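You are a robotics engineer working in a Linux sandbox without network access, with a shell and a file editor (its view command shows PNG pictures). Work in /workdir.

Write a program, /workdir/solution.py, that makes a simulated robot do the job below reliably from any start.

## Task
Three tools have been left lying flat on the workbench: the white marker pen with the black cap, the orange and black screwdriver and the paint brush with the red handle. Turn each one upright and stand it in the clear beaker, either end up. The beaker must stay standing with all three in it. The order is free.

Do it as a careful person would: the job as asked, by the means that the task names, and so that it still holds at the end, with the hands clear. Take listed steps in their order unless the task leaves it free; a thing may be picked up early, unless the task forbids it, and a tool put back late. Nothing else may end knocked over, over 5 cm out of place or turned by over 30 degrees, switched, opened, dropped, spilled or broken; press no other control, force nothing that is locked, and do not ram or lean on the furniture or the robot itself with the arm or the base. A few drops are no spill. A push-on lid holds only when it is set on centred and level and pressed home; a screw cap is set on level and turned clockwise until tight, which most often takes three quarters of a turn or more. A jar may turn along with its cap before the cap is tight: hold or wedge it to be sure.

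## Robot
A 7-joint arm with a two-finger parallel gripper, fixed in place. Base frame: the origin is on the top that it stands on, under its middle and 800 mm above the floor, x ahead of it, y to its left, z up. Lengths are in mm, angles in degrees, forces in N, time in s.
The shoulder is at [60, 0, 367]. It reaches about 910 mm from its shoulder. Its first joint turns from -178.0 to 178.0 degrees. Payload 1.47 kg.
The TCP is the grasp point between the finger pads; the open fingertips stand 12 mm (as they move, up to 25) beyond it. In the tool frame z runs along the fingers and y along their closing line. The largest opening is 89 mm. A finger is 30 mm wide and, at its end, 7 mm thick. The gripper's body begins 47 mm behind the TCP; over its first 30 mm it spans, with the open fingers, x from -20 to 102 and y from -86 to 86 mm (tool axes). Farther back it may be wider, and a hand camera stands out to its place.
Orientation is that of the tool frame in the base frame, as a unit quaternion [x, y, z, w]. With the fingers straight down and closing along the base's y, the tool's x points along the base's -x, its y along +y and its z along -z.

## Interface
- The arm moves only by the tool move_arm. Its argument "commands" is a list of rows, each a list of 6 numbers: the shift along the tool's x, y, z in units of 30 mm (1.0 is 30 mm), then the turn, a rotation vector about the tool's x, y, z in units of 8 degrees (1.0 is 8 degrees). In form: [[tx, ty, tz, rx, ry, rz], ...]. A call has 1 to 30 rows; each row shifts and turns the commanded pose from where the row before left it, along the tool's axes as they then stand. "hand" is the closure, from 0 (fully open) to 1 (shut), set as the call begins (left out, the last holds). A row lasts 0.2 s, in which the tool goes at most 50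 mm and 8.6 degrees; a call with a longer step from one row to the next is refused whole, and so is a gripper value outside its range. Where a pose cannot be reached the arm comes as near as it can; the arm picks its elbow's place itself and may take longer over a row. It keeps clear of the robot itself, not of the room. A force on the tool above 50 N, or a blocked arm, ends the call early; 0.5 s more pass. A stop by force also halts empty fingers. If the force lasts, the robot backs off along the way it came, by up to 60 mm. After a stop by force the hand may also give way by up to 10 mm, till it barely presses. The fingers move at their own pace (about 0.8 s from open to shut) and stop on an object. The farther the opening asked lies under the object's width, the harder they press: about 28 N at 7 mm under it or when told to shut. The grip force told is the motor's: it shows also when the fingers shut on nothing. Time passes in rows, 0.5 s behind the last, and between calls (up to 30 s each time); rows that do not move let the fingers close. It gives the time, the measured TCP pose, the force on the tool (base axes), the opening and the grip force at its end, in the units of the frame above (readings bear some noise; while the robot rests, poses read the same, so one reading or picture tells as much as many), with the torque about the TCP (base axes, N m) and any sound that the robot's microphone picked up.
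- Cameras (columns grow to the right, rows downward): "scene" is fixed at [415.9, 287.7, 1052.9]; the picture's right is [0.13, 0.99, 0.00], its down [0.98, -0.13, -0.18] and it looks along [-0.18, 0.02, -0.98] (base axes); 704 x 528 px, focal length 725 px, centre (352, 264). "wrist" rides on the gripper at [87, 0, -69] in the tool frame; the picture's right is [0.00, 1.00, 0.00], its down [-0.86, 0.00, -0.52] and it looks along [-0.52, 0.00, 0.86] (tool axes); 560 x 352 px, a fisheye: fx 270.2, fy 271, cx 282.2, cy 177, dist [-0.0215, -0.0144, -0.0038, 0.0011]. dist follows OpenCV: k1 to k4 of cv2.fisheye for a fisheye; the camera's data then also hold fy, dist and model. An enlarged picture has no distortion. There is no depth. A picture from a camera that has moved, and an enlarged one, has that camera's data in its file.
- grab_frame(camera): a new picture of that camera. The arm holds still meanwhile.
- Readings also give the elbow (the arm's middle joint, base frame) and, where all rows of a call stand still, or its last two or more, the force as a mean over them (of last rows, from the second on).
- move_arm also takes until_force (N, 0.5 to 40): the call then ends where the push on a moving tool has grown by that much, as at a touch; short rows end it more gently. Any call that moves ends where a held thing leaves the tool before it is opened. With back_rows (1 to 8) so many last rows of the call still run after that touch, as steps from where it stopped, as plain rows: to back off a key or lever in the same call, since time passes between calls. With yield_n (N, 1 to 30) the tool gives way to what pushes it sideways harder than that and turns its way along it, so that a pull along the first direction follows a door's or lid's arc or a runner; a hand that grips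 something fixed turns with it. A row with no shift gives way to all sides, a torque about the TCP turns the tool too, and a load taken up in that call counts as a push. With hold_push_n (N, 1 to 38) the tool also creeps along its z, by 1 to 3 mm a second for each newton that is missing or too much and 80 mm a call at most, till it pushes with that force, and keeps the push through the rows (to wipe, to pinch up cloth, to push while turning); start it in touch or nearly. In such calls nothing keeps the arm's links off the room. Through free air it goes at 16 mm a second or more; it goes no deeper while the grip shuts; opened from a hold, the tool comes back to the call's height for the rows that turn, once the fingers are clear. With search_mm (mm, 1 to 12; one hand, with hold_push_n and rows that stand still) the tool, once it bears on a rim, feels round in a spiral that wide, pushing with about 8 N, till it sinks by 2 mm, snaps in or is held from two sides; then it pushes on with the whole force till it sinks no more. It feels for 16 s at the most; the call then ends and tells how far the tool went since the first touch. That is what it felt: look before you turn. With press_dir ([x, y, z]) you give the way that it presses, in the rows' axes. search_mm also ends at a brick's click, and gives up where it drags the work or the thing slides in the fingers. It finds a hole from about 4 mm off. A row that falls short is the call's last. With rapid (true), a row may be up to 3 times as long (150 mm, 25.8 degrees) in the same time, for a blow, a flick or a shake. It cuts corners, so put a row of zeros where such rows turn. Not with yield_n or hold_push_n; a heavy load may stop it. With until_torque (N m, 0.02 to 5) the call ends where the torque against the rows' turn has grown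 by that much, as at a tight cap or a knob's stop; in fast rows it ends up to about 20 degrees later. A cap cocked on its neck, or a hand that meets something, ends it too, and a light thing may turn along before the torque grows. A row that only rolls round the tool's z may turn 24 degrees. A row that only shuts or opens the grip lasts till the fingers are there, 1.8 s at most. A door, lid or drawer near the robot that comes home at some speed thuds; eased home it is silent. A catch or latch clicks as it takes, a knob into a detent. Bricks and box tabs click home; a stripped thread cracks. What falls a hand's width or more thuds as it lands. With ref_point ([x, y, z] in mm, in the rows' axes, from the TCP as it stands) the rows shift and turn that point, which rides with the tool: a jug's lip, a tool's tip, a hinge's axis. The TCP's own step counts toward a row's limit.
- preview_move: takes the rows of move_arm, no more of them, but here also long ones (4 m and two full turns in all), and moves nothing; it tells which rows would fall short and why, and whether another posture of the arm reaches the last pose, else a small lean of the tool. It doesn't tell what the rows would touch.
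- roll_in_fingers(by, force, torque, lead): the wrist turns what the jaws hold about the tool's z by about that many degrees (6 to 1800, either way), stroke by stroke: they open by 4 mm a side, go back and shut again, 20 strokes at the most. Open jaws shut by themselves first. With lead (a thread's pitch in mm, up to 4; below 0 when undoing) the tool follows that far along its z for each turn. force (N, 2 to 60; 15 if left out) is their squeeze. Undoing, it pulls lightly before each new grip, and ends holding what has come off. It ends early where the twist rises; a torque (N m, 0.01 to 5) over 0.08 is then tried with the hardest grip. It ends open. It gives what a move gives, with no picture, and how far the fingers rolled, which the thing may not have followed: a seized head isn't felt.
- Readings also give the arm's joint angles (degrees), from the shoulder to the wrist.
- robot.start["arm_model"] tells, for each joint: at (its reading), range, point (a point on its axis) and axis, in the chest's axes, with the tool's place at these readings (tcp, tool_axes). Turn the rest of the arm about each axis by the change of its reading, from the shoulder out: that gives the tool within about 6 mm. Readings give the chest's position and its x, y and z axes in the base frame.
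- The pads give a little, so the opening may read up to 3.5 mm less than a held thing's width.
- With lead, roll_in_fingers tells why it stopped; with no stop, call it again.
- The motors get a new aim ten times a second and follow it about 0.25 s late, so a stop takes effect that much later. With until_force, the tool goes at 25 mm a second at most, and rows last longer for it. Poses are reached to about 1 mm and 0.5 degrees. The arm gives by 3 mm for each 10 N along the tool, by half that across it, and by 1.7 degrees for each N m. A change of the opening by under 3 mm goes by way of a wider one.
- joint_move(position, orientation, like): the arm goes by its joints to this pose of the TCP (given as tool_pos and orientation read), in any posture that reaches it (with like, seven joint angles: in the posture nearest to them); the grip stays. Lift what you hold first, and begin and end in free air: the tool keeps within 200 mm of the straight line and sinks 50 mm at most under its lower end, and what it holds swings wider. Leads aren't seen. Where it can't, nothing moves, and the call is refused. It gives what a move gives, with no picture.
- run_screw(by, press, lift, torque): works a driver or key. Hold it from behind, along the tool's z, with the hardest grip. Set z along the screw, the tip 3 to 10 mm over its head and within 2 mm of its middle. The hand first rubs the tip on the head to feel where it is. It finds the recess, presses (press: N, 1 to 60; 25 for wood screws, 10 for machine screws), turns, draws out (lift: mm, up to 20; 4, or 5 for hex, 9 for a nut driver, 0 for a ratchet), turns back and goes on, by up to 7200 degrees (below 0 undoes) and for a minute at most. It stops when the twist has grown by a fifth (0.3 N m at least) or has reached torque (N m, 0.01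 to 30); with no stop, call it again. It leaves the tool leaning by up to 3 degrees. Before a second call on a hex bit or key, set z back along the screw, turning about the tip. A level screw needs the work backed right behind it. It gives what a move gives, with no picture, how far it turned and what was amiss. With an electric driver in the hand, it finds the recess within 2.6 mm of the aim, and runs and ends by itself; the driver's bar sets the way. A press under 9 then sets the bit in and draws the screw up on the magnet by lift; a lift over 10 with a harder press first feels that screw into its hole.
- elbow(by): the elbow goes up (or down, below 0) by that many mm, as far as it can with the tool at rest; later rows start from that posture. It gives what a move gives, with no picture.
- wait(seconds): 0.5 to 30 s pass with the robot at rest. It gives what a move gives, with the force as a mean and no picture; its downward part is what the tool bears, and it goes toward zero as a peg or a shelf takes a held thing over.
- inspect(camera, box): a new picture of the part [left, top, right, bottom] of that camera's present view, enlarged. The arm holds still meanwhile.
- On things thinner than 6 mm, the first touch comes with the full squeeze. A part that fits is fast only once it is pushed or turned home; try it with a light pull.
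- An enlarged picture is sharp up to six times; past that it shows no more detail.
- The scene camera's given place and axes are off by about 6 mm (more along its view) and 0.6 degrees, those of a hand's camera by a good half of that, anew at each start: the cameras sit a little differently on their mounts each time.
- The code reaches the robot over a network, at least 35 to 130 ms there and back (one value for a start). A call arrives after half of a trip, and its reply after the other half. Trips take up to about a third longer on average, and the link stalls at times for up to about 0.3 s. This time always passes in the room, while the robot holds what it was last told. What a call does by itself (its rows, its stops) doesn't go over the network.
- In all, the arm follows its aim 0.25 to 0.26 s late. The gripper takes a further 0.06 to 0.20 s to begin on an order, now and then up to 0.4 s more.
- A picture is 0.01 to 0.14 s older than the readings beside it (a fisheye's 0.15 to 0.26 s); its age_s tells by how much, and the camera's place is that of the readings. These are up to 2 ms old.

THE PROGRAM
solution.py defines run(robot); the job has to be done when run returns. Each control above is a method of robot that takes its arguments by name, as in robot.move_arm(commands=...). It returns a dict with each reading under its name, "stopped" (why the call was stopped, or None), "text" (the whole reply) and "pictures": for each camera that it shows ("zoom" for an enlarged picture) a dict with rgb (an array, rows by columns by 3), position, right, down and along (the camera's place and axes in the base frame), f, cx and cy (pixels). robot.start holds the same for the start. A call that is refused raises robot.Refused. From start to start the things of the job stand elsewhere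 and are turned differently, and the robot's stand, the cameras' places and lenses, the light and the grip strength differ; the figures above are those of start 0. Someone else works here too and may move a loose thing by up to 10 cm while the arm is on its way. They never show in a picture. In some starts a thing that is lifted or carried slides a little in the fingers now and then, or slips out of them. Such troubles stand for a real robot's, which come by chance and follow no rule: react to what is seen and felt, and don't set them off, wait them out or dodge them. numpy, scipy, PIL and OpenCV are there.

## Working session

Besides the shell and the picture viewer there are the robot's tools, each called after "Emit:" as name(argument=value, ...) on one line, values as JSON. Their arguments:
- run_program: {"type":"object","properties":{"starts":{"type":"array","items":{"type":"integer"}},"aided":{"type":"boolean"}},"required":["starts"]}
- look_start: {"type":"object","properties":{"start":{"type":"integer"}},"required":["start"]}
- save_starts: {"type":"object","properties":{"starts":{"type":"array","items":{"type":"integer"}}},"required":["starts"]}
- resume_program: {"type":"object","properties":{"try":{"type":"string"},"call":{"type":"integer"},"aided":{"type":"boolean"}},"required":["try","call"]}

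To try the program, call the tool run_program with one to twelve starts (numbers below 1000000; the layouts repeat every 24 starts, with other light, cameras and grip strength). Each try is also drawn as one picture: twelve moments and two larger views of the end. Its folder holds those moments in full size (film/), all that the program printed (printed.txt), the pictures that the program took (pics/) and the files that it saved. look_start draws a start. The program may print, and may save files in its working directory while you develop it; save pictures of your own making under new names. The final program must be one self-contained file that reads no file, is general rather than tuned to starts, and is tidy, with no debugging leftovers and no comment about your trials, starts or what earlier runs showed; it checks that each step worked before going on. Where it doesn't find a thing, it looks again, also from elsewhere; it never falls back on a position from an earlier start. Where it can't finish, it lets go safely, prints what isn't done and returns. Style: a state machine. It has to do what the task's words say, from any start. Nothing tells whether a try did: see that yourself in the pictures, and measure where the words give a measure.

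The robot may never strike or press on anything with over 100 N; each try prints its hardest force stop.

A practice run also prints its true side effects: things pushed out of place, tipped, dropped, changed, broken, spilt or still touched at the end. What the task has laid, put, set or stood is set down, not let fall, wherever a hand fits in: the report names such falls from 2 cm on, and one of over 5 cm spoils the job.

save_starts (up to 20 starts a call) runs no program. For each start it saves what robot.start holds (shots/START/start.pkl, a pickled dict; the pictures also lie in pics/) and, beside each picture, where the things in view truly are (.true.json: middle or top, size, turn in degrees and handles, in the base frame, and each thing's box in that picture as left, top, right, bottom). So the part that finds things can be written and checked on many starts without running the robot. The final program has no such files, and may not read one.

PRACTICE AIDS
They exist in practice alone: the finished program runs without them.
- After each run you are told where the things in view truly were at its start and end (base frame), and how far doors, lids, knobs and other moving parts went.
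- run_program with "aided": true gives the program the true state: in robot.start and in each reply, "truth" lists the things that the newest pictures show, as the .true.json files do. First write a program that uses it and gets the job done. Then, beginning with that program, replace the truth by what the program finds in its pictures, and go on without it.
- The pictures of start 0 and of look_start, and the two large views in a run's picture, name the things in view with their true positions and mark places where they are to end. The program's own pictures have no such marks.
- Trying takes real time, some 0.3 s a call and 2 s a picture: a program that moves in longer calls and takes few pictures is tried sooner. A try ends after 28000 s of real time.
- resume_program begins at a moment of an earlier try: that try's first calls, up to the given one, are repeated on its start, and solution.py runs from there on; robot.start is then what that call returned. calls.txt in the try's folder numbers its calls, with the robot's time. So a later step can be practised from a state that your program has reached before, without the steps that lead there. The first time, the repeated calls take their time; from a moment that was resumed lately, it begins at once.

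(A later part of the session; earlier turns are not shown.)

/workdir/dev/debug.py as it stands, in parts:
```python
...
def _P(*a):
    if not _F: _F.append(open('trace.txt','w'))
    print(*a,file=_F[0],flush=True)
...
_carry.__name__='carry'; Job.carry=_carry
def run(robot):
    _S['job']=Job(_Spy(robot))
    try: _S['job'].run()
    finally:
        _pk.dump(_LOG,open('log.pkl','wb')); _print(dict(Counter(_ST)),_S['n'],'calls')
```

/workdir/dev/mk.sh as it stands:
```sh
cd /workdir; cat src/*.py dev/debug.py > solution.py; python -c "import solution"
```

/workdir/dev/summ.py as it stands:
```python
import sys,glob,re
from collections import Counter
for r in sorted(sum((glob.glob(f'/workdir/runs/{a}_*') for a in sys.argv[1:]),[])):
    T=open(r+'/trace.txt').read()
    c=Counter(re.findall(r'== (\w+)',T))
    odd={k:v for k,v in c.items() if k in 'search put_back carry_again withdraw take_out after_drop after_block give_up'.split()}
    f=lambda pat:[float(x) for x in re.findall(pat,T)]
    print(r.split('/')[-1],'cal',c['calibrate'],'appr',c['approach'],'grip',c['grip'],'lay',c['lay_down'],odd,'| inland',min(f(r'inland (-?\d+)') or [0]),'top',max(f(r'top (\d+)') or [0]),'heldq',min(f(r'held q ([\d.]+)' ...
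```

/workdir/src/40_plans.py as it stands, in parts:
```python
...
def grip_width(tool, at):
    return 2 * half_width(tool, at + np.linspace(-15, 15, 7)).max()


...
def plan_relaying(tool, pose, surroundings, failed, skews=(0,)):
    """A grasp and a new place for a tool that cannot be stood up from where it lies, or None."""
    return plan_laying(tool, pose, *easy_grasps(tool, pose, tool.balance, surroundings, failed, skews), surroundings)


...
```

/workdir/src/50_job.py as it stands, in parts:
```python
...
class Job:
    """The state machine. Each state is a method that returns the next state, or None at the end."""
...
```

Emit:
run_program(starts=[73,78,96,97,101,105], aided=true)

```text
start 73: the program ran to its end; ended at 234 s after 142 calls; force stops 0; side effects: none; picture: runs/017_start73/film.png
truly, at the start (base frame, mm): marker pen middle [494.0, 411.0, 8.0], turned -135.0 degrees; lab beaker middle [378.0, 334.0, 48.0], turned 74.0 degrees; cross screwdriver middle [242.0, 260.0, 15.0], turned 140.0 degrees; grease brush middle [529.0, 594.0, 8.0], turned -73.0 degrees; housing lid middle [530.0, 247.0, 56.0], turned -132.0 degrees; clip jaw middle [390.0, 122.0, 13.0], turned to -0.0 degrees (shut 0.0, open 20.0); mounting clip middle [396.0, 134.0, 10.0], turned -115.0 degrees; clip jaw middle [467.0, 129.0, 13.0], turned to -0.0 degrees (shut 0.0, open 20.0); module housing middle [534.0, 251.0, 26.0], turned -132.0 degrees; housing lid middle [611.0, 173.0, 56.0], turned -140.0 degrees; mounting clip middle [481.0, 127.0, 10.0], turned 175.0 degrees; mounting clip middle [456.0, 53.0, 10.0], turned -60.0 degrees; spacer middle [378.0, 46.0, 8.0], turned -95.0 degrees; clip jaw middle [463.0, 41.0, 13.0], turned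 to -0.0 degrees (shut 0.0, open 20.0); marker cap middle [533.0, 374.0, 8.0], turned -135.0 degrees; module housing middle [615.0, 177.0, 26.0], turned -140.0 degrees
truly, at the end (base frame, mm): marker pen middle [400.0, 343.0, 79.0], turned -56.0 degrees; lab beaker middle [379.0, 333.0, 48.0], turned 74.0 degrees; cross screwdriver middle [386.0, 326.0, 105.0], turned 118.0 degrees; grease brush middle [364.0, 344.0, 114.0], turned -31.0 degrees; clip jaw middle [390.0, 122.0, 13.0], turned to -0.0 degrees (shut 0.0, open 20.0); housing lid middle [530.0, 247.0, 56.0], turned -132.0 degrees; mounting clip middle [396.0, 134.0, 10.0], turned -115.0 degrees; clip jaw middle [467.0, 129.0, 13.0], turned to -0.0 degrees (shut 0.0, open 20.0); mounting clip middle [481.0, 127.0, 10.0], turned 175.0 degrees; spacer middle [378.0, 46.0, 8.0], turned -95.0 degrees; mounting clip middle [456.0, 53.0, 10.0], turned -60.0 degrees; clip jaw middle [463.0, 41.0, 13.0], turned to -0.0 degrees (shut 0.0, open 20.0); housing lid middle [611.0, 173.0, 56.0], turned -140.0 degrees; module housing middle [534.0, 251.0, 26.0], turned -132.0 degrees; marker cap middle [391.0, 349.0, 27.0], turned -56.0 degrees; spacer middle [293.0, 11.0, 8.0], turned -135.0 degrees
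truly, parts that move: clip jaw turns from 0 (shut) to 20 (open) degrees: -0 at the start, -0 to -0 on the way, -0 at the end; clip jaw turns from 0 (shut) to 20 (open) degrees: -0 at the start, -0 to -0 on the way, -0 at the end; clip jaw turns from 0 (shut) to 20 (open) degrees: -0 at the start, -0 to -0 on the way, -0 at the end; parts scale tare button slides from 0 (shut) to 2 (open) mm: -0 at the start, -0 to -0 on the way, -0 at the end; clip jaw turns from 0 (shut) to 20 (open) degrees: -0 at the start, -0 to -0 on the way, -0 at the end
{'survey': 5, 'choose': 5, 'calibrate': 1, 'approach': 3, 'grip': 3, 'carry': 3, 'aim': 3, 'insert': 3, 'release': 3, 'draw_back': 3, 'check': 3, 'finish': 1, 'report': 1} 142 calls

start 78: the program ran to its end; ended at 321 s after 196 calls; force stops 0; side effects: none; picture: runs/017_start78/film.png
truly, at the start (base frame, mm): marker pen middle [459.0, 376.0, 8.0], turned -135.0 degrees; lab beaker middle [357.0, 444.0, 48.0], turned -20.0 degrees; cross screwdriver middle [231.0, 302.0, 15.0], turned -160.0 degrees; grease brush middle [535.0, 518.0, 8.0], turned -142.0 degrees; housing lid middle [495.0, 212.0, 56.0], turned -132.0 degrees; marker cap middle [497.0, 339.0, 8.0], turned -135.0 degrees; module housing middle [498.0, 216.0, 26.0], turned -132.0 degrees; housing lid middle [576.0, 138.0, 56.0], turned -140.0 degrees; mounting clip middle [361.0, 99.0, 10.0], turned -115.0 degrees; clip jaw middle [432.0, 93.0, 13.0], turned to -0.0 degrees (shut 0.0, open 20.0); clip jaw middle [355.0, 87.0, 13.0], turned to -0.0 degrees (shut 0.0, open 20.0); mounting clip middle [445.0, 92.0, 10.0], turned 175.0 degrees; test card middle [608.0, 332.0, 0.0], turned -131.0 degrees; module housing middle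 [580.0, 142.0, 26.0], turned -140.0 degrees; mounting clip middle [421.0, 18.0, 10.0], turned -60.0 degrees; clip jaw middle [428.0, 6.0, 13.0], turned to -0.0 degrees (shut 0.0, open 20.0)
truly, at the end (base frame, mm): marker pen middle [371.0, 460.0, 79.0], turned 147.0 degrees; lab beaker middle [355.0, 446.0, 48.0], turned -20.0 degrees; cross screwdriver middle [350.0, 452.0, 105.0], turned -59.0 degrees; grease brush middle [359.0, 430.0, 114.0], turned 98.0 degrees; housing lid middle [495.0, 212.0, 56.0], turned -132.0 degrees; clip jaw middle [432.0, 93.0, 13.0], turned to -0.0 degrees (shut 0.0, open 20.0); housing lid middle [576.0, 138.0, 56.0], turned -140.0 degrees; clip jaw middle [355.0, 87.0, 13.0], turned to -0.0 degrees (shut 0.0, open 20.0); mounting clip middle [445.0, 92.0, 10.0], turned 175.0 degrees; mounting clip middle [361.0, 99.0, 10.0], turned -115.0 degrees; clip jaw middle [428.0, 6.0, 13.0], turned to -0.0 degrees (shut 0.0, open 20.0); mounting clip middle [421.0, 18.0, 10.0], turned -60.0 degrees; spacer middle [343.0, 11.0, 8.0], turned -95.0 degrees; module housing middle [498.0, 216.0, 26.0], turned -132.0 degrees; module housing middle [580.0, 142.0, 26.0], turned -140.0 degrees; spacer tray middle [523.0, -42.0, 7.0], turned -131.0 degrees
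truly, parts that move: clip jaw turns from 0 (shut) to 20 (open) degrees: -0 at the start, -0 to -0 on the way, -0 at the end; clip jaw turns from 0 (shut) to 20 (open) degrees: -0 at the start, -0 to -0 on the way, -0 at the end; clip jaw turns from 0 (shut) to 20 (open) degrees: -0 at the start, -0 to -0 on the way, -0 at the end; parts scale tare button slides from 0 (shut) to 2 (open) mm: -0 at the start, -0 to -0 on the way, -0 at the end; clip jaw turns from 0 (shut) to 20 (open) degrees: -0 at the start, -0 to -0 on the way, -0 at the end
{'survey': 7, 'choose': 7, 'calibrate': 1, 'approach': 5, 'grip': 5, 'carry': 3, 'aim': 3, 'insert': 3, 'release': 3, 'draw_back': 3, 'check': 5, 'lay_down': 2, 'let_go': 2, 'finish': 1, 'report': 1} 196 calls

start 96: the program ran to its end; ended at 372 s after 221 calls; force stops 0; side effects: none; picture: runs/017_start96/film.png
truly, at the start (base frame, mm): marker pen middle [459.0, 376.0, 8.0], turned -135.0 degrees; lab beaker middle [295.0, 404.0, 48.0], turned 62.0 degrees; cross screwdriver middle [187.0, 233.0, 15.0], turned -83.0 degrees; grease brush middle [459.0, 531.0, 8.0], turned -42.0 degrees; housing lid middle [495.0, 212.0, 56.0], turned -132.0 degrees; clip jaw middle [355.0, 87.0, 13.0], turned to -0.0 degrees (shut 0.0, open 20.0); mounting clip middle [361.0, 99.0, 10.0], turned -115.0 degrees; clip jaw middle [432.0, 93.0, 13.0], turned to -0.0 degrees (shut 0.0, open 20.0); mounting clip middle [445.0, 92.0, 10.0], turned 175.0 degrees; housing lid middle [576.0, 138.0, 56.0], turned -140.0 degrees; module housing middle [498.0, 216.0, 26.0], turned -132.0 degrees; spacer middle [343.0, 11.0, 8.0], turned -95.0 degrees; mounting clip middle [421.0, 18.0, 10.0], turned -60.0 degrees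; clip jaw middle [428.0, 6.0, 13.0], turned to -0.0 degrees (shut 0.0, open 20.0); spacer middle [258.0, -25.0, 8.0], turned -135.0 degrees; module housing middle [580.0, 142.0, 26.0], turned -140.0 degrees
truly, at the end (base frame, mm): marker pen middle [293.0, 426.0, 79.0], turned -164.0 degrees; lab beaker middle [294.0, 404.0, 48.0], turned 63.0 degrees; cross screwdriver middle [280.0, 408.0, 106.0], turned 22.0 degrees; grease brush middle [302.0, 420.0, 109.0], turned 85.0 degrees; housing lid middle [495.0, 212.0, 56.0], turned -132.0 degrees; clip jaw middle [432.0, 93.0, 13.0], turned to -0.0 degrees (shut 0.0, open 20.0); housing lid middle [576.0, 138.0, 56.0], turned -140.0 degrees; clip jaw middle [355.0, 87.0, 13.0], turned to -0.0 degrees (shut 0.0, open 20.0); mounting clip middle [445.0, 92.0, 10.0], turned 175.0 degrees; mounting clip middle [361.0, 99.0, 10.0], turned -115.0 degrees; clip jaw middle [428.0, 6.0, 13.0], turned to -0.0 degrees (shut 0.0, open 20.0); mounting clip middle [421.0, 18.0, 10.0], turned -60.0 degrees; spacer middle [343.0, 11.0, 8.0], turned -95.0 degrees; module housing middle [498.0, 216.0, 26.0], turned -132.0 degrees; module housing middle [580.0, 142.0, 26.0], turned -140.0 degrees; spacer tray middle [523.0, -42.0, 7.0], turned -131.0 degrees
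truly, parts that move: clip jaw turns from 0 (shut) to 20 (open) degrees: -0 at the start, -0 to -0 on the way, -0 at the end; clip jaw turns from 0 (shut) to 20 (open) degrees: -0 at the start, -0 to -0 on the way, -0 at the end; clip jaw turns from 0 (shut) to 20 (open) degrees: -0 at the start, -0 to -0 on the way, -0 at the end; parts scale tare button slides from 0 (shut) to 2 (open) mm: -0 at the start, -0 to -0 on the way, -0 at the end; clip jaw turns from 0 (shut) to 20 (open) degrees: -0 at the start, -0 to -0 on the way, -0 at the end
{'survey': 10, 'choose': 9, 'calibrate': 1, 'approach': 7, 'grip': 6, 'let_go': 3, 'search': 1, 'lay_down': 2, 'carry': 3, 'aim': 3, 'insert': 3, 'release': 3, 'draw_back': 3, 'check': 4, 'finish': 1, 'report': 1} 221 calls

start 97: the program ran to its end; ended at 238 s after 143 calls; force stops 0; side effects: none; picture: runs/017_start97/film.png
truly, at the start (base frame, mm): marker pen middle [494.0, 411.0, 8.0], turned -135.0 degrees; lab beaker middle [378.0, 334.0, 48.0], turned 74.0 degrees; cross screwdriver middle [242.0, 260.0, 15.0], turned 140.0 degrees; grease brush middle [529.0, 594.0, 8.0], turned -73.0 degrees; housing lid middle [530.0, 247.0, 56.0], turned -132.0 degrees; clip jaw middle [467.0, 129.0, 13.0], turned to -0.0 degrees (shut 0.0, open 20.0); clip jaw middle [463.0, 41.0, 13.0], turned to -0.0 degrees (shut 0.0, open 20.0); housing lid middle [611.0, 173.0, 56.0], turned -140.0 degrees; clip jaw middle [390.0, 122.0, 13.0], turned to -0.0 degrees (shut 0.0, open 20.0); mounting clip middle [456.0, 53.0, 10.0], turned -60.0 degrees; mounting clip middle [481.0, 127.0, 10.0], turned 175.0 degrees; mounting clip middle [396.0, 134.0, 10.0], turned -115.0 degrees; spacer middle [378.0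, 46.0, 8.0], turned -95.0 degrees; spacer tray middle [559.0, -7.0, 7.0], turned -131.0 degrees; module housing middle [534.0, 251.0, 26.0], turned -132.0 degrees; spacer middle [576.0, -22.0, 13.0], turned -15.0 degrees
truly, at the end (base frame, mm): marker pen middle [383.0, 357.0, 79.0], turned -169.0 degrees; lab beaker middle [379.0, 334.0, 48.0], turned 73.0 degrees; cross screwdriver middle [370.0, 339.0, 105.0], turned -21.0 degrees; grease brush middle [390.0, 321.0, 114.0], turned 133.0 degrees; clip jaw middle [463.0, 41.0, 13.0], turned to -0.0 degrees (shut 0.0, open 20.0); clip jaw middle [390.0, 122.0, 13.0], turned to -0.0 degrees (shut 0.0, open 20.0); spacer middle [378.0, 46.0, 8.0], turned -95.0 degrees; mounting clip middle [456.0, 53.0, 10.0], turned -60.0 degrees; clip jaw middle [467.0, 129.0, 13.0], turned to -0.0 degrees (shut 0.0, open 20.0); mounting clip middle [396.0, 134.0, 10.0], turned -115.0 degrees; mounting clip middle [481.0, 127.0, 10.0], turned 175.0 degrees; housing lid middle [530.0, 247.0, 56.0], turned -132.0 degrees; spacer middle [293.0, 11.0, 8.0], turned -135.0 degrees; reject bin middle [431.0, -106.0, 33.0], turned -138.0 degrees; housing lid middle [611.0, 173.0, 56.0], turned -140.0 degrees; spacer tray middle [559.0, -7.0, 7.0], turned -131.0 degrees
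truly, parts that move: clip jaw turns from 0 (shut) to 20 (open) degrees: -0 at the start, -0 to -0 on the way, -0 at the end; clip jaw turns from 0 (shut) to 20 (open) degrees: -0 at the start, -0 to -0 on the way, -0 at the end; clip jaw turns from 0 (shut) to 20 (open) degrees: -0 at the start, -0 to -0 on the way, -0 at the end; parts scale tare button slides from 0 (shut) to 2 (open) mm: -0 at the start, -0 to -0 on the way, -0 at the end; clip jaw turns from 0 (shut) to 20 (open) degrees: -0 at the start, -0 to -0 on the way, -0 at the end
{'survey': 5, 'choose': 5, 'calibrate': 1, 'approach': 3, 'grip': 3, 'carry': 3, 'aim': 3, 'insert': 3, 'release': 3, 'draw_back': 3, 'check': 3, 'finish': 1, 'report': 1} 143 calls

start 101: the program ran to its end; ended at 339 s after 194 calls; force stops 0; side effects: none; picture: runs/017_start101/film.png
truly, at the start (base frame, mm): marker pen middle [459.0, 376.0, 8.0], turned -135.0 degrees; lab beaker middle [235.0, 363.0, 48.0], turned 66.0 degrees; cross screwdriver middle [247.0, 248.0, 15.0], turned -135.0 degrees; grease brush middle [511.0, 578.0, 8.0], turned -34.0 degrees
truly, at the end (base frame, mm): marker pen middle [224.0, 344.0, 79.0], turned 146.0 degrees; lab beaker middle [234.0, 362.0, 48.0], turned 66.0 degrees; cross screwdriver middle [225.0, 367.0, 105.0], turned -12.0 degrees; grease brush middle [251.0, 366.0, 114.0], turned -173.0 degrees
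truly, parts that move: clip jaw turns from 0 (shut) to 20 (open) degrees: -0 at the start, -0 to -0 on the way, -0 at the end; clip jaw turns from 0 (shut) to 20 (open) degrees: -0 at the start, -0 to -0 on the way, -0 at the end; clip jaw turns from 0 (shut) to 20 (open) degrees: -0 at the start, -0 to -0 on the way, -0 at the end; parts scale tare button slides from 0 (shut) to 2 (open) mm: -0 at the start, -0 to -0 on the way, -0 at the end; clip jaw turns from 0 (shut) to 20 (open) degrees: -0 at the start, -0 to -0 on the way, -0 at the end
{'survey': 7, 'choose': 7, 'calibrate': 1, 'approach': 5, 'grip': 5, 'lay_down': 2, 'let_go': 2, 'carry': 3, 'aim': 3, 'insert': 3, 'release': 3, 'draw_back': 3, 'check': 4, 'finish': 1, 'report': 1} 194 calls

start 105: the program ran to its end; ended at 379 s after 233 calls; force stops 0; side effects: none; picture: runs/017_start105/film.png
truly, at the start (base frame, mm): marker pen middle [494.0, 411.0, 8.0], turned -135.0 degrees; lab beaker middle [373.0, 414.0, 48.0], turned 146.0 degrees; cross screwdriver middle [276.0, 263.0, 15.0], turned -124.0 degrees; grease brush middle [460.0, 576.0, 8.0], turned -155.0 degrees
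truly, at the end (base frame, mm): marker pen middle [379.0, 434.0, 79.0], turned -167.0 degrees; lab beaker middle [372.0, 414.0, 48.0], turned 146.0 degrees; cross screwdriver middle [359.0, 425.0, 106.0], turned 120.0 degrees; grease brush middle [355.0, 407.0, 110.0], turned 165.0 degrees; clip jaw middle [390.0, 122.0, 13.0], turned to -0.0 degrees (shut 0.0, open 20.0); clip jaw middle [467.0, 128.0, 13.0], turned to -0.0 degrees (shut 0.0, open 20.0); housing lid middle [530.0, 247.0, 56.0], turned -132.0 degrees; mounting clip middle [396.0, 134.0, 10.0], turned -115.0 degrees; clip jaw middle [463.0, 41.0, 13.0], turned to -0.0 degrees (shut 0.0, open 20.0); spacer middle [378.0, 46.0, 8.0], turned -95.0 degrees; mounting clip middle [456.0, 53.0, 10.0], turned -60.0 degrees; mounting clip middle [481.0, 127.0, 10.0], turned 175.0 degrees; housing lid middle [611.0, 173.0, 56.0], turned -140.0 degrees; spacer middle [293.0, 11.0, 8.0], turned -135.0 degrees; module housing middle [534.0, 251.0, 26.0], turned -132.0 degrees; spacer tray middle [559.0, -7.0, 7.0], turned -131.0 degrees
truly, parts that move: clip jaw turns from 0 (shut) to 20 (open) degrees: -0 at the start, -0 to -0 on the way, -0 at the end; clip jaw turns from 0 (shut) to 20 (open) degrees: -0 at the start, -0 to -0 on the way, -0 at the end; parts scale tare button slides from 0 (shut) to 2 (open) mm: -0 at the start, -0 to -0 on the way, -0 at the end; clip jaw turns from 0 (shut) to 20 (open) degrees: -0 at the start, -0 to -0 on the way, -0 at the end; clip jaw turns from 0 (shut) to 20 (open) degrees: -0 at the start, -0 to -0 on the way, -0 at the end
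{'survey': 9, 'choose': 9, 'calibrate': 1, 'approach': 7, 'grip': 6, 'lay_down': 3, 'let_go': 3, 'carry': 3, 'aim': 3, 'insert': 3, 'release': 3, 'draw_back': 3, 'check': 6, 'finish': 1, 'report': 1} 233 calls
```

```bash
cd /workdir && python dev/summ.py 017; grep -v "route\|plan " runs/017_start96/trace.txt | cut -c1-190 | head -80
```

```text
017_start101 cal 1 appr 5 grip 5 lay 2 {} | inland 83.0 top 223.0 heldq 0.72 standq 0.58 room [4.1] None: 1 0
017_start105 cal 1 appr 7 grip 6 lay 3 {} | inland 75.0 top 263.0 heldq 0.86 standq 0.72 room [3.4] None: 1 0
017_start73 cal 1 appr 3 grip 3 lay 0 {} | inland 76.0 top 223.0 heldq 0.73 standq 0.65 room [4.0] None: 1 0
017_start78 cal 1 appr 5 grip 5 lay 2 {} | inland 81.0 top 263.0 heldq 0.75 standq 0.44 room [3.6] None: 1 0
017_start96 cal 1 appr 7 grip 6 lay 2 {'search': 1} | inland 85.0 top 223.0 heldq 0.8 standq 0.62 room [4.0] None: 1 4
017_start97 cal 1 appr 3 grip 3 lay 0 {} | inland 85.0 top 223.0 heldq 0.77 standq 0.55 room [4.0] None: 0 0
    0 #0 == survey  
      beaker [297.3 407.4] q 0.73/5 last 0.15 err [1.4 1.6]
      lying screwdriver (array([176. , 337.5]), -83) q 0.88/2 last 0.46 err [ 1.   1.3 -2.2] tilt -3.0 (true 0)
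      lying marker pen (array([514.6, 323.4]), 134) q 0.76/72 last 0.16 err [2.7 1.3 0.3] tilt 0.0 (true 0)
      lying paint brush (array([376.2, 609.7]), -42) q 0.96/4 last 0.26 err [2.2 2.7 0.5] tilt 0.0 (true 0)
    4 #2 == choose  
    4 #2 == calibrate  
      beaker [294.5 403. ] q 0.96/6 last 0.96 err [-1.4 -2.7]
      beaker [300.7 404.7] q 0.76/6 last 0.76 err [ 4.8 -1.1]
      beaker [298.6 408.9] q 0.96/6 last 0.96 err [2.6 3.1]
      calibrated [296.6 406.    0. ] (array([-1.9, -0.6,  1.2]), [-0.11, -0.43, -0.25]) err [0.7 0.2]
      beaker [297.3 407.4] q 0.73/6 last 0.73 err [1.4 1.6]
   34 #15 == survey  
      beaker [296.6 406. ] q 0.73/6 last 0.73 err [0.7 0.2]
      lying screwdriver (array([175.3, 336. ]), -83) q 0.88/1 last 0.88 err [ 0.4 -0.1 -2.3] tilt -3.0 (true 0)
      lying marker pen (array([514. , 322.1]), 135) q 0.69/1 last 0.69 err [ 1.4 -0.8  0.3] tilt 0.0 (true 0)
      lying paint brush (array([375.5, 608.2]), -42) q 0.96/1 last 0.96 err [1.6 1.3 0.5] tilt 0.0 (true 0)
   35 #17 == choose  
   35 #17 == approach screwdriver ((57.0, -12, -7, False, 0), 'RELAY')
      lying screwdriver (array([175.7, 336.7]), -83) q 0.89/1 last 0.89 err [ 0.6  0.5 -2.2] tilt -3.0 (true 0)
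      lying screwdriver None q 0.29/5 last 0.08 
   46 #24 == grip screwdriver 
   51 #28 == let_go screwdriver 
   55 #31 == survey screwdriver 
      beaker [296.6 406. ] q 0.73/6 last 0.73 err [0.7 0.2]
      lying screwdriver (array([184.1, 236.4]), -83) q 0.89/3 last 0.44 err [ 0.1  0.4 -2.1] tilt -3.0 (true 0)
      lying marker pen (array([514. , 322.1]), 135) q 0.69/1 last 0.69 err [ 1.4 -0.8  0.3] tilt 0.0 (true 0)
      lying paint brush (array([375.5, 608.2]), -42) q 0.96/1 last 0.96 err [1.6 1.3 0.5] tilt 0.0 (true 0)
   58 #33 == choose screwdriver 
   58 #33 == approach screwdriver ((124.0, 25, -21, True, 0), 'RELAY')
      lying screwdriver None q 0.53/1 last 0.53 
   66 #36 == survey screwdriver 
      beaker [296.6 406. ] q 0.73/6 last 0.73 err [0.7 0.2]
      lying screwdriver None q 0.89/2 last 0.44 
      lying marker pen (array([514. , 322.1]), 135) q 0.69/1 last 0.69 err [ 1.4 -0.8  0.3] tilt 0.0 (true 0)
      lying paint brush (array([375.5, 608.2]), -42) q 0.96/1 last 0.96 err [1.6 1.3 0.5] tilt 0.0 (true 0)
   70 #38 == survey screwdriver 
      beaker [296.6 406. ] q 0.74/6 last 0.74 err [0.6 0.2]
      lying screwdriver None q 0.85/2 last 0.43 
      lying marker pen (array([513.8, 322. ]), 135) q 0.68/1 last 0.68 err [ 1.3 -0.8  0.3] tilt 0.0 (true 0)
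      lying paint brush (array([375.6, 608.2]), -42) q 0.97/1 last 0.97 err [1.6 1.3 0.5] tilt 0.0 (true 0)
   79 #41 == search screwdriver 
      lying screwdriver (array([184.4, 236.3]), -83) q 0.77/3 last 0.15 err [ 0.6  0.3 -2.2] tilt -3.0 (true 0)
   85 #44 == choose screwdriver 
   85 #44 == approach screwdriver ((124.0, 12, -7, True, 0), 'RELAY')
      lying screwdriver (array([184.9, 236.8]), -83) q 0.86/1 last 0.86 err [ 0.8  0.7 -2.1] tilt -3.0 (true 0)
      lying screwdriver (array([184.9, 235.3]), -83) q 0.76/1 last 0.76 err [ 1.  -0.7 -2.2] tilt -3.0 (true 0)
   99 #51 == grip screwdriver 
  105 #57 == lay_down screwdriver 
      [stop] #61 move_arm stopped in row 5: the force on the tool changed by as much a F [0.3, -0.6, -0.5] z 30.2 w 6.0
  113 #61 == let_go screwdriver 
  117 #64 == survey screwdriver 
      beaker [296.6 406. ] q 0.73/6 last 0.73 err [0.7 0.2]
      lying screwdriver (array([225.8, 326. ]), -46) q 0.86/1 last 0.86 err [ 0.4 -0.3 -2.1] tilt -3.0 (true 0)
      lying marker pen (array([513.9, 322. ]), 135) q 0.69/1 last 0.69 err [ 1.4 -0.8  0.3] tilt 0.0 (true 0)
      lying paint brush (array([375.5, 608.2]), -42) q 0.96/1 last 0.96 err [1.6 1.3 0.5] tilt 0.0 (true 0)
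  119 #66 == choose screwdriver 
  119 #66 == approach screwdriver ((132.0, 42, 0, False, 0), '')
      lying screwdriver (array([226.3, 326. ]), -46) q 0.97/1 last 0.97 err [ 0.8 -0.3 -2.1] tilt -3.0 (true 0)
      lying screwdriver (array([225.9, 326.2]), -46) q 0.90/1 last 0.90 err [ 0.4 -0.1 -2.1] tilt -3.0 (true 0)
  132 #73 == grip screwdriver 
      held q 0.90 foot moved [-0.4  0.3 -2.5] turn [-0.  -1.1  0.1] err [-0.2  0.5 -2.7] tilt -1.8 (true 0)
  138 #80 == carry screwdriver 
      held q 0.83 foot moved [-0.5 -0.8 -1.9] turn [ 0.  -0.8  0.2] err [-2.   0.4 -0. ] tilt 89.5 (true 92)
      beaker [297.3 406. ] q 0.73/6 last 0.73 err [1.4 0.2]
  146 #83 == aim screwdriver line [ 0.1 -0.  -0.3  0. ] rest [-15.7   2.1 -15.7   2.1]
      held q 0.87 foot moved [-0.3 -0.9 -1.7] turn [ 0.  -0.7  0.2] err [-1.7  1.5 -0.1] tilt 89.5 (true 92)
      beaker [297.6 405.9] q 0.53/6 last 0.53 err [1.7 0.1]
  153 #89 == insert screwdriver 
      held q 0.82 foot moved [ 0.2 -1.1 -0.6] turn [ 0.  -0.3  0.3] err [-1.6  1.5  0.1] tilt 89.3 (true 92)
      beaker [297.1 405.6] q 0.72/6 last 0.72 err [ 1.1 -0.2]
  162 #93 == release screwdriver 
      [stop] #95 move_arm stopped in row 13: the force on the tool changed by as much  F [0.3, 0.1, 0.3] z 139.8 w 6.2
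  168 #95 == draw_back screwdriver 
  172 #98 == survey screwdriver 
      beaker [294.9 405.6] q 0.66/6 last 0.66 err [-0.1  0.9]
      lying marker pen (array([513.9, 322. ]), 135) q 0.68/1 last 0.68 err [ 1.3 -0.8  0.3] tilt 0.0 (true 0)
      lying paint brush (array([375.5, 608.2]), -42) q 0.96/1 last 0.96 err [1.6 1.3 0.5] tilt 0.0 (true 0)
  176 #101 == check screwdriver 
      beaker [295.1 404.8] q 0.71/6 last 0.71 err [0.2 0. ]
```

```bash
cd /workdir && grep "==\|!!!!\|stop\|None" runs/017_start105/trace.txt | cut -c1-190 | head -70
```

```text
    0 #0 == survey  
    3 #2 == choose  
    3 #2 == calibrate  
   31 #14 == survey  
   32 #16 == choose  
   32 #16 == approach screwdriver ((57.0, 0, 7, True, 0), 'RELAY')
   46 #23 == grip screwdriver 
   52 #28 == lay_down screwdriver 
   59 #32 == let_go screwdriver 
   63 #35 == survey screwdriver 
   68 #37 == choose screwdriver 
   68 #37 == approach screwdriver ((132.0, 42, 4, False, 0), '')
   81 #45 == grip screwdriver 
   88 #53 == carry screwdriver 
   94 #56 == aim screwdriver line [-0.3  0.7  0.2 -0.3] rest [-13.7   7.9 -13.7   7.9]
  101 #62 == insert screwdriver 
  110 #66 == release screwdriver 
      [stop] #68 move_arm stopped in row 15: the force on the tool changed by as much  F [-0.6, 0.6, 0.2] z 137.9 w 6.5
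  116 #68 == draw_back screwdriver 
  120 #71 == survey screwdriver 
  123 #73 == check screwdriver 
  132 #79 == choose screwdriver 
  132 #79 == approach marker pen ((72.0, 0, 7, True, 0), 'RELAY')
  145 #87 == grip marker pen 
  151 #93 == lay_down marker pen 
  159 #97 == let_go marker pen 
  163 #100 == survey marker pen 
  167 #102 == check marker pen 
  176 #108 == choose marker pen 
  176 #108 == approach marker pen ((118.0, 42, 0, False, 0), '')
  186 #115 == grip marker pen 
  193 #123 == carry marker pen 
  199 #126 == aim marker pen line [ 12.5 -12.7  12.5 -12.3] rest [20.8  5.  13.4 16.8]
  204 #130 == insert marker pen 
  213 #134 == release marker pen 
      [stop] #136 move_arm stopped in row 11: the force on the tool changed by as much  F [-0.6, -0.9, -0.2] z 129.7 w 16.9
  220 #136 == draw_back marker pen 
  225 #139 == survey marker pen 
  228 #141 == check marker pen 
  237 #148 == choose marker pen 
  237 #148 == approach paint brush ((147.0, 0, 0, False, 0), 'RELAY')
      [stop] #153 move_arm stopped in row 14: the force on the tool changed by as much  F [-0.6, 0.1, 0.9] z 34.7 w 69.0
  248 #154 == survey paint brush 
  251 #156 == check paint brush 
  265 #162 == choose paint brush 
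  265 #162 == approach paint brush ((147.0, 0, 0, False, 0), 'RELAY')
  275 #169 == grip paint brush 
  282 #175 == lay_down paint brush 
  290 #179 == let_go paint brush 
  295 #182 == survey paint brush 
  299 #184 == check paint brush 
  307 #190 == choose paint brush 
  307 #190 == approach paint brush ((147.0, 42, 0, False, 0), '')
  322 #198 == grip paint brush 
  330 #206 == carry paint brush 
  339 #209 == aim paint brush line [  7.3 -15.4   8.1 -14.9] rest [  7.3 -15.4   8.1 -14.9]
  346 #215 == insert paint brush 
  355 #219 == release paint brush 
      [stop] #221 move_arm stopped in row 15: the force on the tool changed by as much  F [-0.1, 0.3, -0.1] z 151.0 w 51.5
  360 #221 == draw_back paint brush 
  364 #224 == survey paint brush 
      beaker None q 0.29/6 last 0.24 
  367 #226 == check paint brush 
  376 #232 == choose paint brush 
  376 #232 == finish paint brush 
  379 #233 == report paint brush 
```

```bash
cd /workdir && grep -n -A14 "237 #148 == approach" runs/017_start105/trace.txt | cut -c1-200; sed -n 150,156p runs/017_start105/calls.txt | cut -c1-400; ls runs/017_start105 runs/017_start105/film
```

```text
109:  237 #148 == approach paint brush ((147.0, 0, 0, False, 0), 'RELAY')
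110-      lying paint brush (array([564., 625.]), -155) q 0.92/1 last 0.92 err [1.  0.2 0.5] tilt 0.0 (true 0)
111-      [stop] #153 move_arm stopped in row 14: the force on the tool changed by as much  F [-0.6, 0.1, 0.9] z 34.7 w 69.0
112-  248 #154 == survey paint brush 
113-      beaker [371.9 414.3] q 0.64/6 last 0.63 err [ 1.6 -0.8]
114-      lying paint brush (array([611.8, 605.7]), -148) q 1.00/4 last 0.08 err [ 0.6 -0.5  0.5] tilt 0.0 (true 0)
115-  251 #156 == check paint brush 
116-      beaker [372.3 413.9] q 0.63/6 last 0.63 err [ 1.9 -1.3]
117-      beaker [372.7 414.9] q 0.69/6 last 0.69 err [ 2.3 -0.2]
118-      standing marker pen q 0.73 foot [20.3  6.6  4.9] mouth [ 9.7 20.9] was [20.3  6.7] [ 9.8 20.8] err [ 1.8 -0.  -0.1] tilt 78.6 (true 78)
119-      standing screwdriver q 0.76 foot [-9.1  7.7  1.3] mouth [-10.2   7.1] was [-9.4  7.5] [-10.2   7.1] err [-2.   2.5  0.2] tilt 89.2 (true 93)
120-  265 #162 == choose paint brush 
121-      plan paint brush side 300 room 3.5
122-  265 #162 == approach paint brush ((147.0, 0, 0, False, 0), 'RELAY')
123-      lying paint brush (array([611.3, 606.2]), -147) q 0.94/1 last 0.94 err [ 0.3 -0.3  0.5] tilt 0.0 (true 0)
150 241.5 s wait
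151 241.6 s inspect
152 242.7 s move_arm
153 246.2 s move_arm
154 247.6 s move_arm
155 251.3 s move_arm
156 251.4 s grab_frame
runs/017_start105:
calls.txt
film
film.png
log.pkl
pics
printed.txt
solution.py
trace.txt

runs/017_start105/film:
00_0s.png
01_25s.png
02_40s.png
03_68s.png
04_85s.png
05_113s.png
06_138s.png
07_167s.png
08_212s.png
09_265s.png
10_316s.png
11_379s.png
```

View /workdir/runs/017_start105/film.png

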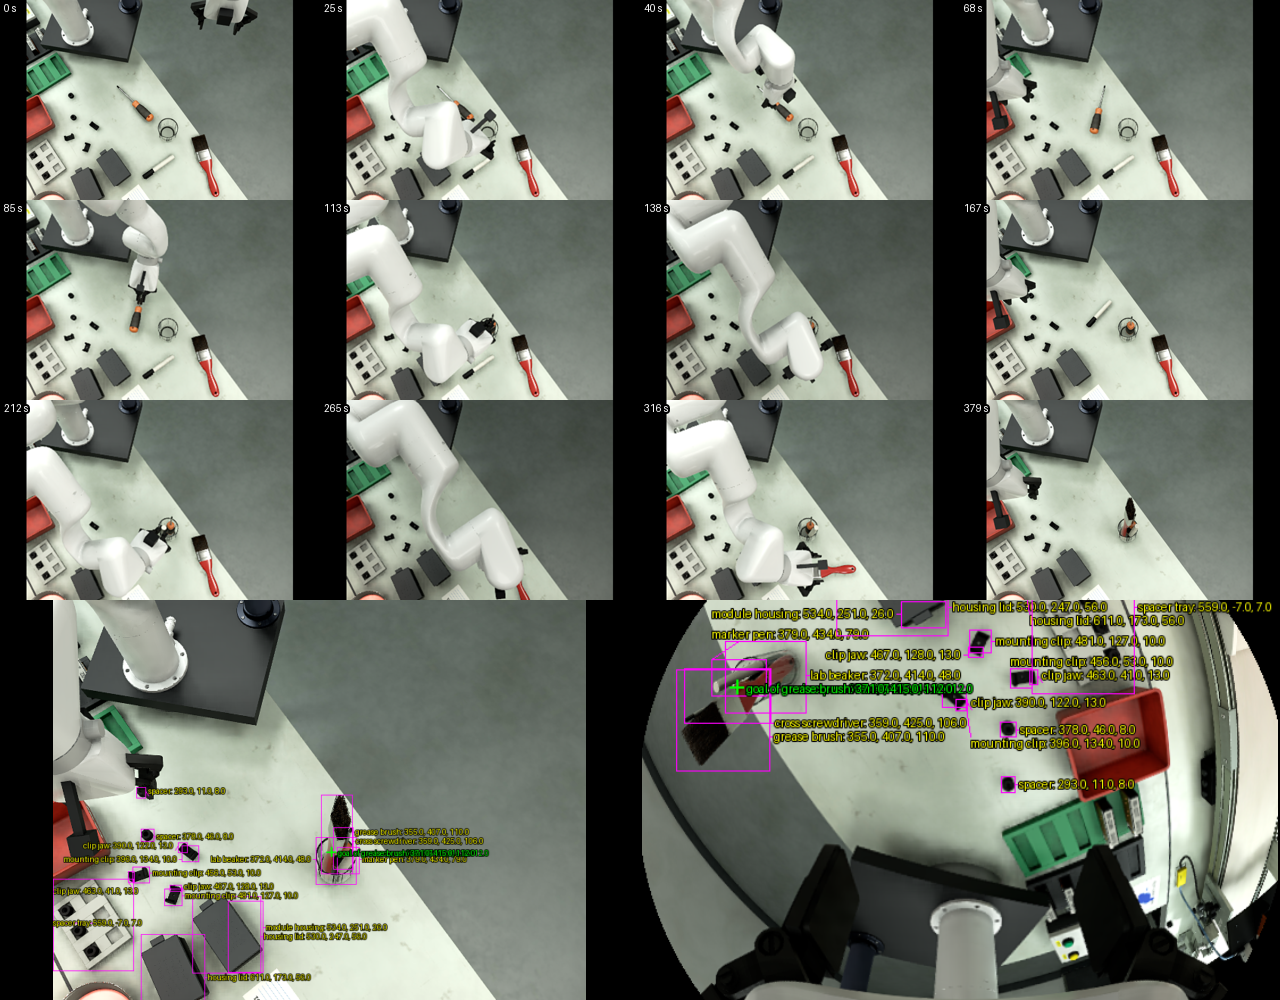

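```bash
cd /workdir && python - <<'E'
s=open('dev/debug.py').read()
if '_pp=' not in s:
    s=s.replace("def run(robot):\n    _S['job']","""_pp=plan_picking; _SK=set()
def plan_picking(tool,pose,sur,failed):
    if 1416<=_K<1428 and tool not in _SK:
        k=[35,-35,25,-25][_K%4]; plan=plan_relaying(tool,pose,sur,failed,(k,)) or plan_relaying(tool,pose,sur,failed,(-k,))
        _P('      FORCED SKEW',plan and plan[0])
        if plan: return plan
    return _pp(tool,pose,sur,failed)
_cl=Job.close
def _close(self):
    g=self.grasp; r=_cl(self)
    if g.skew: _SK.add(self.tool); _P('      closed skew',g,r,'width',self.arm.opening,'expected',grip_width(self.tool,g.at))
    return r
Job.close=_close
def run(robot):
    _S['job']""")
    open('dev/debug.py','w').write(s)
E
sh dev/mk.sh
```

```text
(no output)
```

Emit:
run_program(starts=[1416,1417,1421,1422], aided=true)

```text
start 1416: the program ran to its end; ended at 483 s after 296 calls; force stops 0; side effects: none; picture: runs/018_start1416/film.png
truly, at the start (base frame, mm): marker pen middle [459.0, 376.0, 8.0], turned -135.0 degrees; lab beaker middle [295.0, 404.0, 48.0], turned 62.0 degrees; cross screwdriver middle [187.0, 233.0, 15.0], turned -83.0 degrees; grease brush middle [459.0, 531.0, 8.0], turned -42.0 degrees; housing lid middle [495.0, 212.0, 56.0], turned -132.0 degrees; marker cap middle [497.0, 339.0, 8.0], turned -135.0 degrees; module housing middle [498.0, 216.0, 26.0], turned -132.0 degrees; housing lid middle [576.0, 138.0, 56.0], turned -140.0 degrees; test card middle [608.0, 332.0, 0.0], turned -131.0 degrees; clip jaw middle [432.0, 93.0, 13.0], turned to -0.0 degrees (shut 0.0, open 20.0); mounting clip middle [361.0, 99.0, 10.0], turned -115.0 degrees; module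 housing middle [580.0, 142.0, 26.0], turned -140.0 degrees; clip jaw middle [355.0, 87.0, 13.0], turned to -0.0 degrees (shut 0.0, open 20.0); mounting clip middle [445.0, 92.0, 10.0], turned 175.0 degrees; parts scale tare button middle [671.0, 446.0, 19.0], slid to -0.0 (shut 0.0, open 2.0)
truly, at the end (base frame, mm): marker pen middle [286.0, 383.0, 79.0], turned 153.0 degrees; lab beaker middle [294.0, 403.0, 48.0], turned 62.0 degrees; cross screwdriver middle [283.0, 404.0, 105.0], turned -29.0 degrees; grease brush middle [300.0, 388.0, 109.0], turned -102.0 degrees; housing lid middle [495.0, 212.0, 56.0], turned -132.0 degrees; clip jaw middle [432.0, 93.0, 13.0], turned to -0.0 degrees (shut 0.0, open 20.0); housing lid middle [576.0, 138.0, 56.0], turned -140.0 degrees; clip jaw middle [355.0, 87.0, 13.0], turned to -0.0 degrees (shut 0.0, open 20.0); mounting clip middle [445.0, 92.0, 10.0], turned 175.0 degrees; mounting clip middle [361.0, 99.0, 10.0], turned -115.0 degrees; clip jaw middle [428.0, 6.0, 13.0], turned to -0.0 degrees (shut 0.0, open 20.0); mounting clip middle [421.0, 18.0, 10.0], turned -60.0 degrees; spacer middle [343.0, 11.0, 8.0], turned -95.0 degrees; module housing middle [498.0, 216.0, 26.0], turned -132.0 degrees; module housing middle [580.0, 142.0, 26.0], turned -140.0 degrees; spacer tray middle [523.0, -42.0, 7.0], turned -131.0 degrees
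truly, parts that move: clip jaw turns from 0 (shut) to 20 (open) degrees: -0 at the start, -0 to -0 on the way, -0 at the end; clip jaw turns from 0 (shut) to 20 (open) degrees: -0 at the start, -0 to -0 on the way, -0 at the end; parts scale tare button slides from 0 (shut) to 2 (open) mm: -0 at the start, -0 to -0 on the way, -0 at the end; clip jaw turns from 0 (shut) to 20 (open) degrees: -0 at the start, -0 to -0 on the way, -0 at the end; clip jaw turns from 0 (shut) to 20 (open) degrees: -0 at the start, -0 to -0 on the way, -0 at the end
The screwdriver has slipped out of the fingers.
The screwdriver has slipped out of the fingers.
The screwdriver has slipped out of the fingers.
The screwdriver has slipped out of the fingers.
{'survey': 12, 'choose': 12, 'calibrate': 1, 'approach': 10, 'grip': 10, 'after_drop': 4, 'after_block': 3, 'carry': 4, 'draw_back': 4, 'lay_down': 3, 'let_go': 3, 'aim': 3, 'insert': 3, 'release': 3, 'check': 5, 'finish': 1, 'report': 1} 296 calls

start 1417: the program ran to its end; ended at 356 s after 213 calls; force stops 0; side effects: none; picture: runs/018_start1417/film.png
truly, at the start (base frame, mm): marker pen middle [494.0, 411.0, 8.0], turned -135.0 degrees; lab beaker middle [378.0, 334.0, 48.0], turned 74.0 degrees; cross screwdriver middle [242.0, 260.0, 15.0], turned 140.0 degrees; grease brush middle [529.0, 594.0, 8.0], turned -73.0 degrees; mounting clip middle [396.0, 134.0, 10.0], turned -115.0 degrees; clip jaw middle [390.0, 122.0, 13.0], turned to -0.0 degrees (shut 0.0, open 20.0); housing lid middle [530.0, 247.0, 56.0], turned -132.0 degrees
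truly, at the end (base frame, mm): marker pen middle [399.0, 343.0, 79.0], turned -95.0 degrees; lab beaker middle [378.0, 334.0, 48.0], turned 74.0 degrees; cross screwdriver middle [383.0, 327.0, 105.0], turned 115.0 degrees; grease brush middle [358.0, 335.0, 114.0], turned -124.0 degrees; marker cap middle [390.0, 350.0, 27.0], turned -95.0 degrees
truly, parts that move: clip jaw turns from 0 (shut) to 20 (open) degrees: -0 at the start, -0 to -0 on the way, -0 at the end; clip jaw turns from 0 (shut) to 20 (open) degrees: -0 at the start, -0 to -0 on the way, -0 at the end; clip jaw turns from 0 (shut) to 20 (open) degrees: -0 at the start, -0 to -0 on the way, -0 at the end; parts scale tare button slides from 0 (shut) to 2 (open) mm: -0 at the start, -0 to -0 on the way, -0 at the end; clip jaw turns from 0 (shut) to 20 (open) degrees: -0 at the start, -0 to -0 on the way, -0 at the end
{'survey': 8, 'choose': 8, 'calibrate': 1, 'approach': 6, 'grip': 6, 'let_go': 3, 'carry': 3, 'aim': 3, 'insert': 3, 'release': 3, 'draw_back': 3, 'check': 5, 'lay_down': 2, 'finish': 1, 'report': 1} 213 calls

start 1421: the program ran to its end; ended at 362 s after 226 calls; force stops 0; side effects: none; picture: runs/018_start1421/film.png
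truly, at the start (base frame, mm): marker pen middle [459.0, 376.0, 8.0], turned -135.0 degrees; lab beaker middle [235.0, 363.0, 48.0], turned 66.0 degrees; cross screwdriver middle [247.0, 248.0, 15.0], turned -135.0 degrees; grease brush middle [511.0, 578.0, 8.0], turned -34.0 degrees; marker cap middle [497.0, 339.0, 8.0], turned -135.0 degrees; housing lid middle [495.0, 212.0, 56.0], turned -132.0 degrees; module housing middle [498.0, 216.0, 26.0], turned -132.0 degrees
truly, at the end (base frame, mm): marker pen middle [229.0, 411.0, 79.0], turned -151.0 degrees; lab beaker middle [232.0, 388.0, 48.0], turned 82.0 degrees; cross screwdriver middle [222.0, 390.0, 105.0], turned -3.0 degrees; grease brush middle [246.0, 380.0, 114.0], turned 155.0 degrees; marker cap middle [240.0, 410.0, 27.0], turned -151.0 degrees
truly, parts that move: clip jaw turns from 0 (shut) to 20 (open) degrees: -0 at the start, -0 to -0 on the way, -0 at the end; clip jaw turns from 0 (shut) to 20 (open) degrees: -0 at the start, -0 to -0 on the way, -0 at the end; clip jaw turns from 0 (shut) to 20 (open) degrees: -0 at the start, -0 to -0 on the way, -0 at the end; parts scale tare button slides from 0 (shut) to 2 (open) mm: -0 at the start, -0 to -0 on the way, -0 at the end; clip jaw turns from 0 (shut) to 20 (open) degrees: -0 at the start, -0 to -0 on the way, -0 at the end
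{'survey': 9, 'choose': 9, 'calibrate': 1, 'approach': 7, 'grip': 6, 'drag': 1, 'let_go': 3, 'carry': 3, 'aim': 3, 'insert': 3, 'release': 3, 'draw_back': 3, 'check': 5, 'lay_down': 2, 'finish': 1, 'report': 1} 226 calls

start 1422: the program ran to its end; ended at 477 s after 279 calls; force stops 0; side effects: none; picture: runs/018_start1422/film.png
truly, at the start (base frame, mm): marker pen middle [459.0, 376.0, 8.0], turned -135.0 degrees; lab beaker middle [357.0, 444.0, 48.0], turned -20.0 degrees; cross screwdriver middle [231.0, 302.0, 15.0], turned -160.0 degrees; grease brush middle [535.0, 518.0, 8.0], turned -142.0 degrees; housing lid middle [576.0, 138.0, 56.0], turned -140.0 degrees; clip jaw middle [428.0, 6.0, 13.0], turned to -0.0 degrees (shut 0.0, open 20.0); clip jaw middle [432.0, 93.0, 13.0], turned to -0.0 degrees (shut 0.0, open 20.0); mounting clip middle [421.0, 18.0, 10.0], turned -60.0 degrees; mounting clip middle [445.0, 92.0, 10.0], turned 175.0 degrees; housing lid middle [495.0, 212.0, 56.0], turned -132.0 degrees; spacer tray middle [523.0, -42.0, 7.0], turned -131.0 degrees; spacer middle [541.0, -57.0, 13.0], turned -15.0 degrees; spacer middle [571.0, -23.0, 13.0], turned -55.0 degrees; spacer middle [510.0, -92.0, 13.0], turned 25.0 degrees; clip jaw middle [355.0, 87.0, 13.0], turned to -0.0 degrees (shut 0.0, open 20.0); spacer middle [343.0, 11.0, 8.0], turned -95.0 degrees
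truly, at the end (base frame, mm): marker pen middle [368.0, 463.0, 79.0], turned -161.0 degrees; lab beaker middle [356.0, 445.0, 48.0], turned -20.0 degrees; cross screwdriver middle [343.0, 452.0, 106.0], turned -160.0 degrees; grease brush middle [357.0, 439.0, 114.0], turned 113.0 degrees
truly, parts that move: clip jaw turns from 0 (shut) to 20 (open) degrees: -0 at the start, -0 to -0 on the way, -0 at the end; clip jaw turns from 0 (shut) to 20 (open) degrees: -0 at the start, -0 to -0 on the way, -0 at the end; clip jaw turns from 0 (shut) to 20 (open) degrees: -0 at the start, -0 to -0 on the way, -0 at the end; parts scale tare button slides from 0 (shut) to 2 (open) mm: -0 at the start, -0 to -0 on the way, -0 at the end; clip jaw turns from 0 (shut) to 20 (open) degrees: -0 at the start, -0 to -0 on the way, -0 at the end
The screwdriver has slipped out of the fingers.
The screwdriver has slipped out of the fingers.
The marker pen has slipped out of the fingers.
The marker pen has slipped out of the fingers.
{'survey': 11, 'choose': 11, 'calibrate': 1, 'approach': 9, 'grip': 9, 'after_drop': 4, 'after_block': 4, 'lay_down': 3, 'let_go': 2, 'carry': 4, 'aim': 3, 'insert': 3, 'release': 3, 'draw_back': 3, 'check': 6, 'finish': 1, 'report': 1} 279 calls
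```

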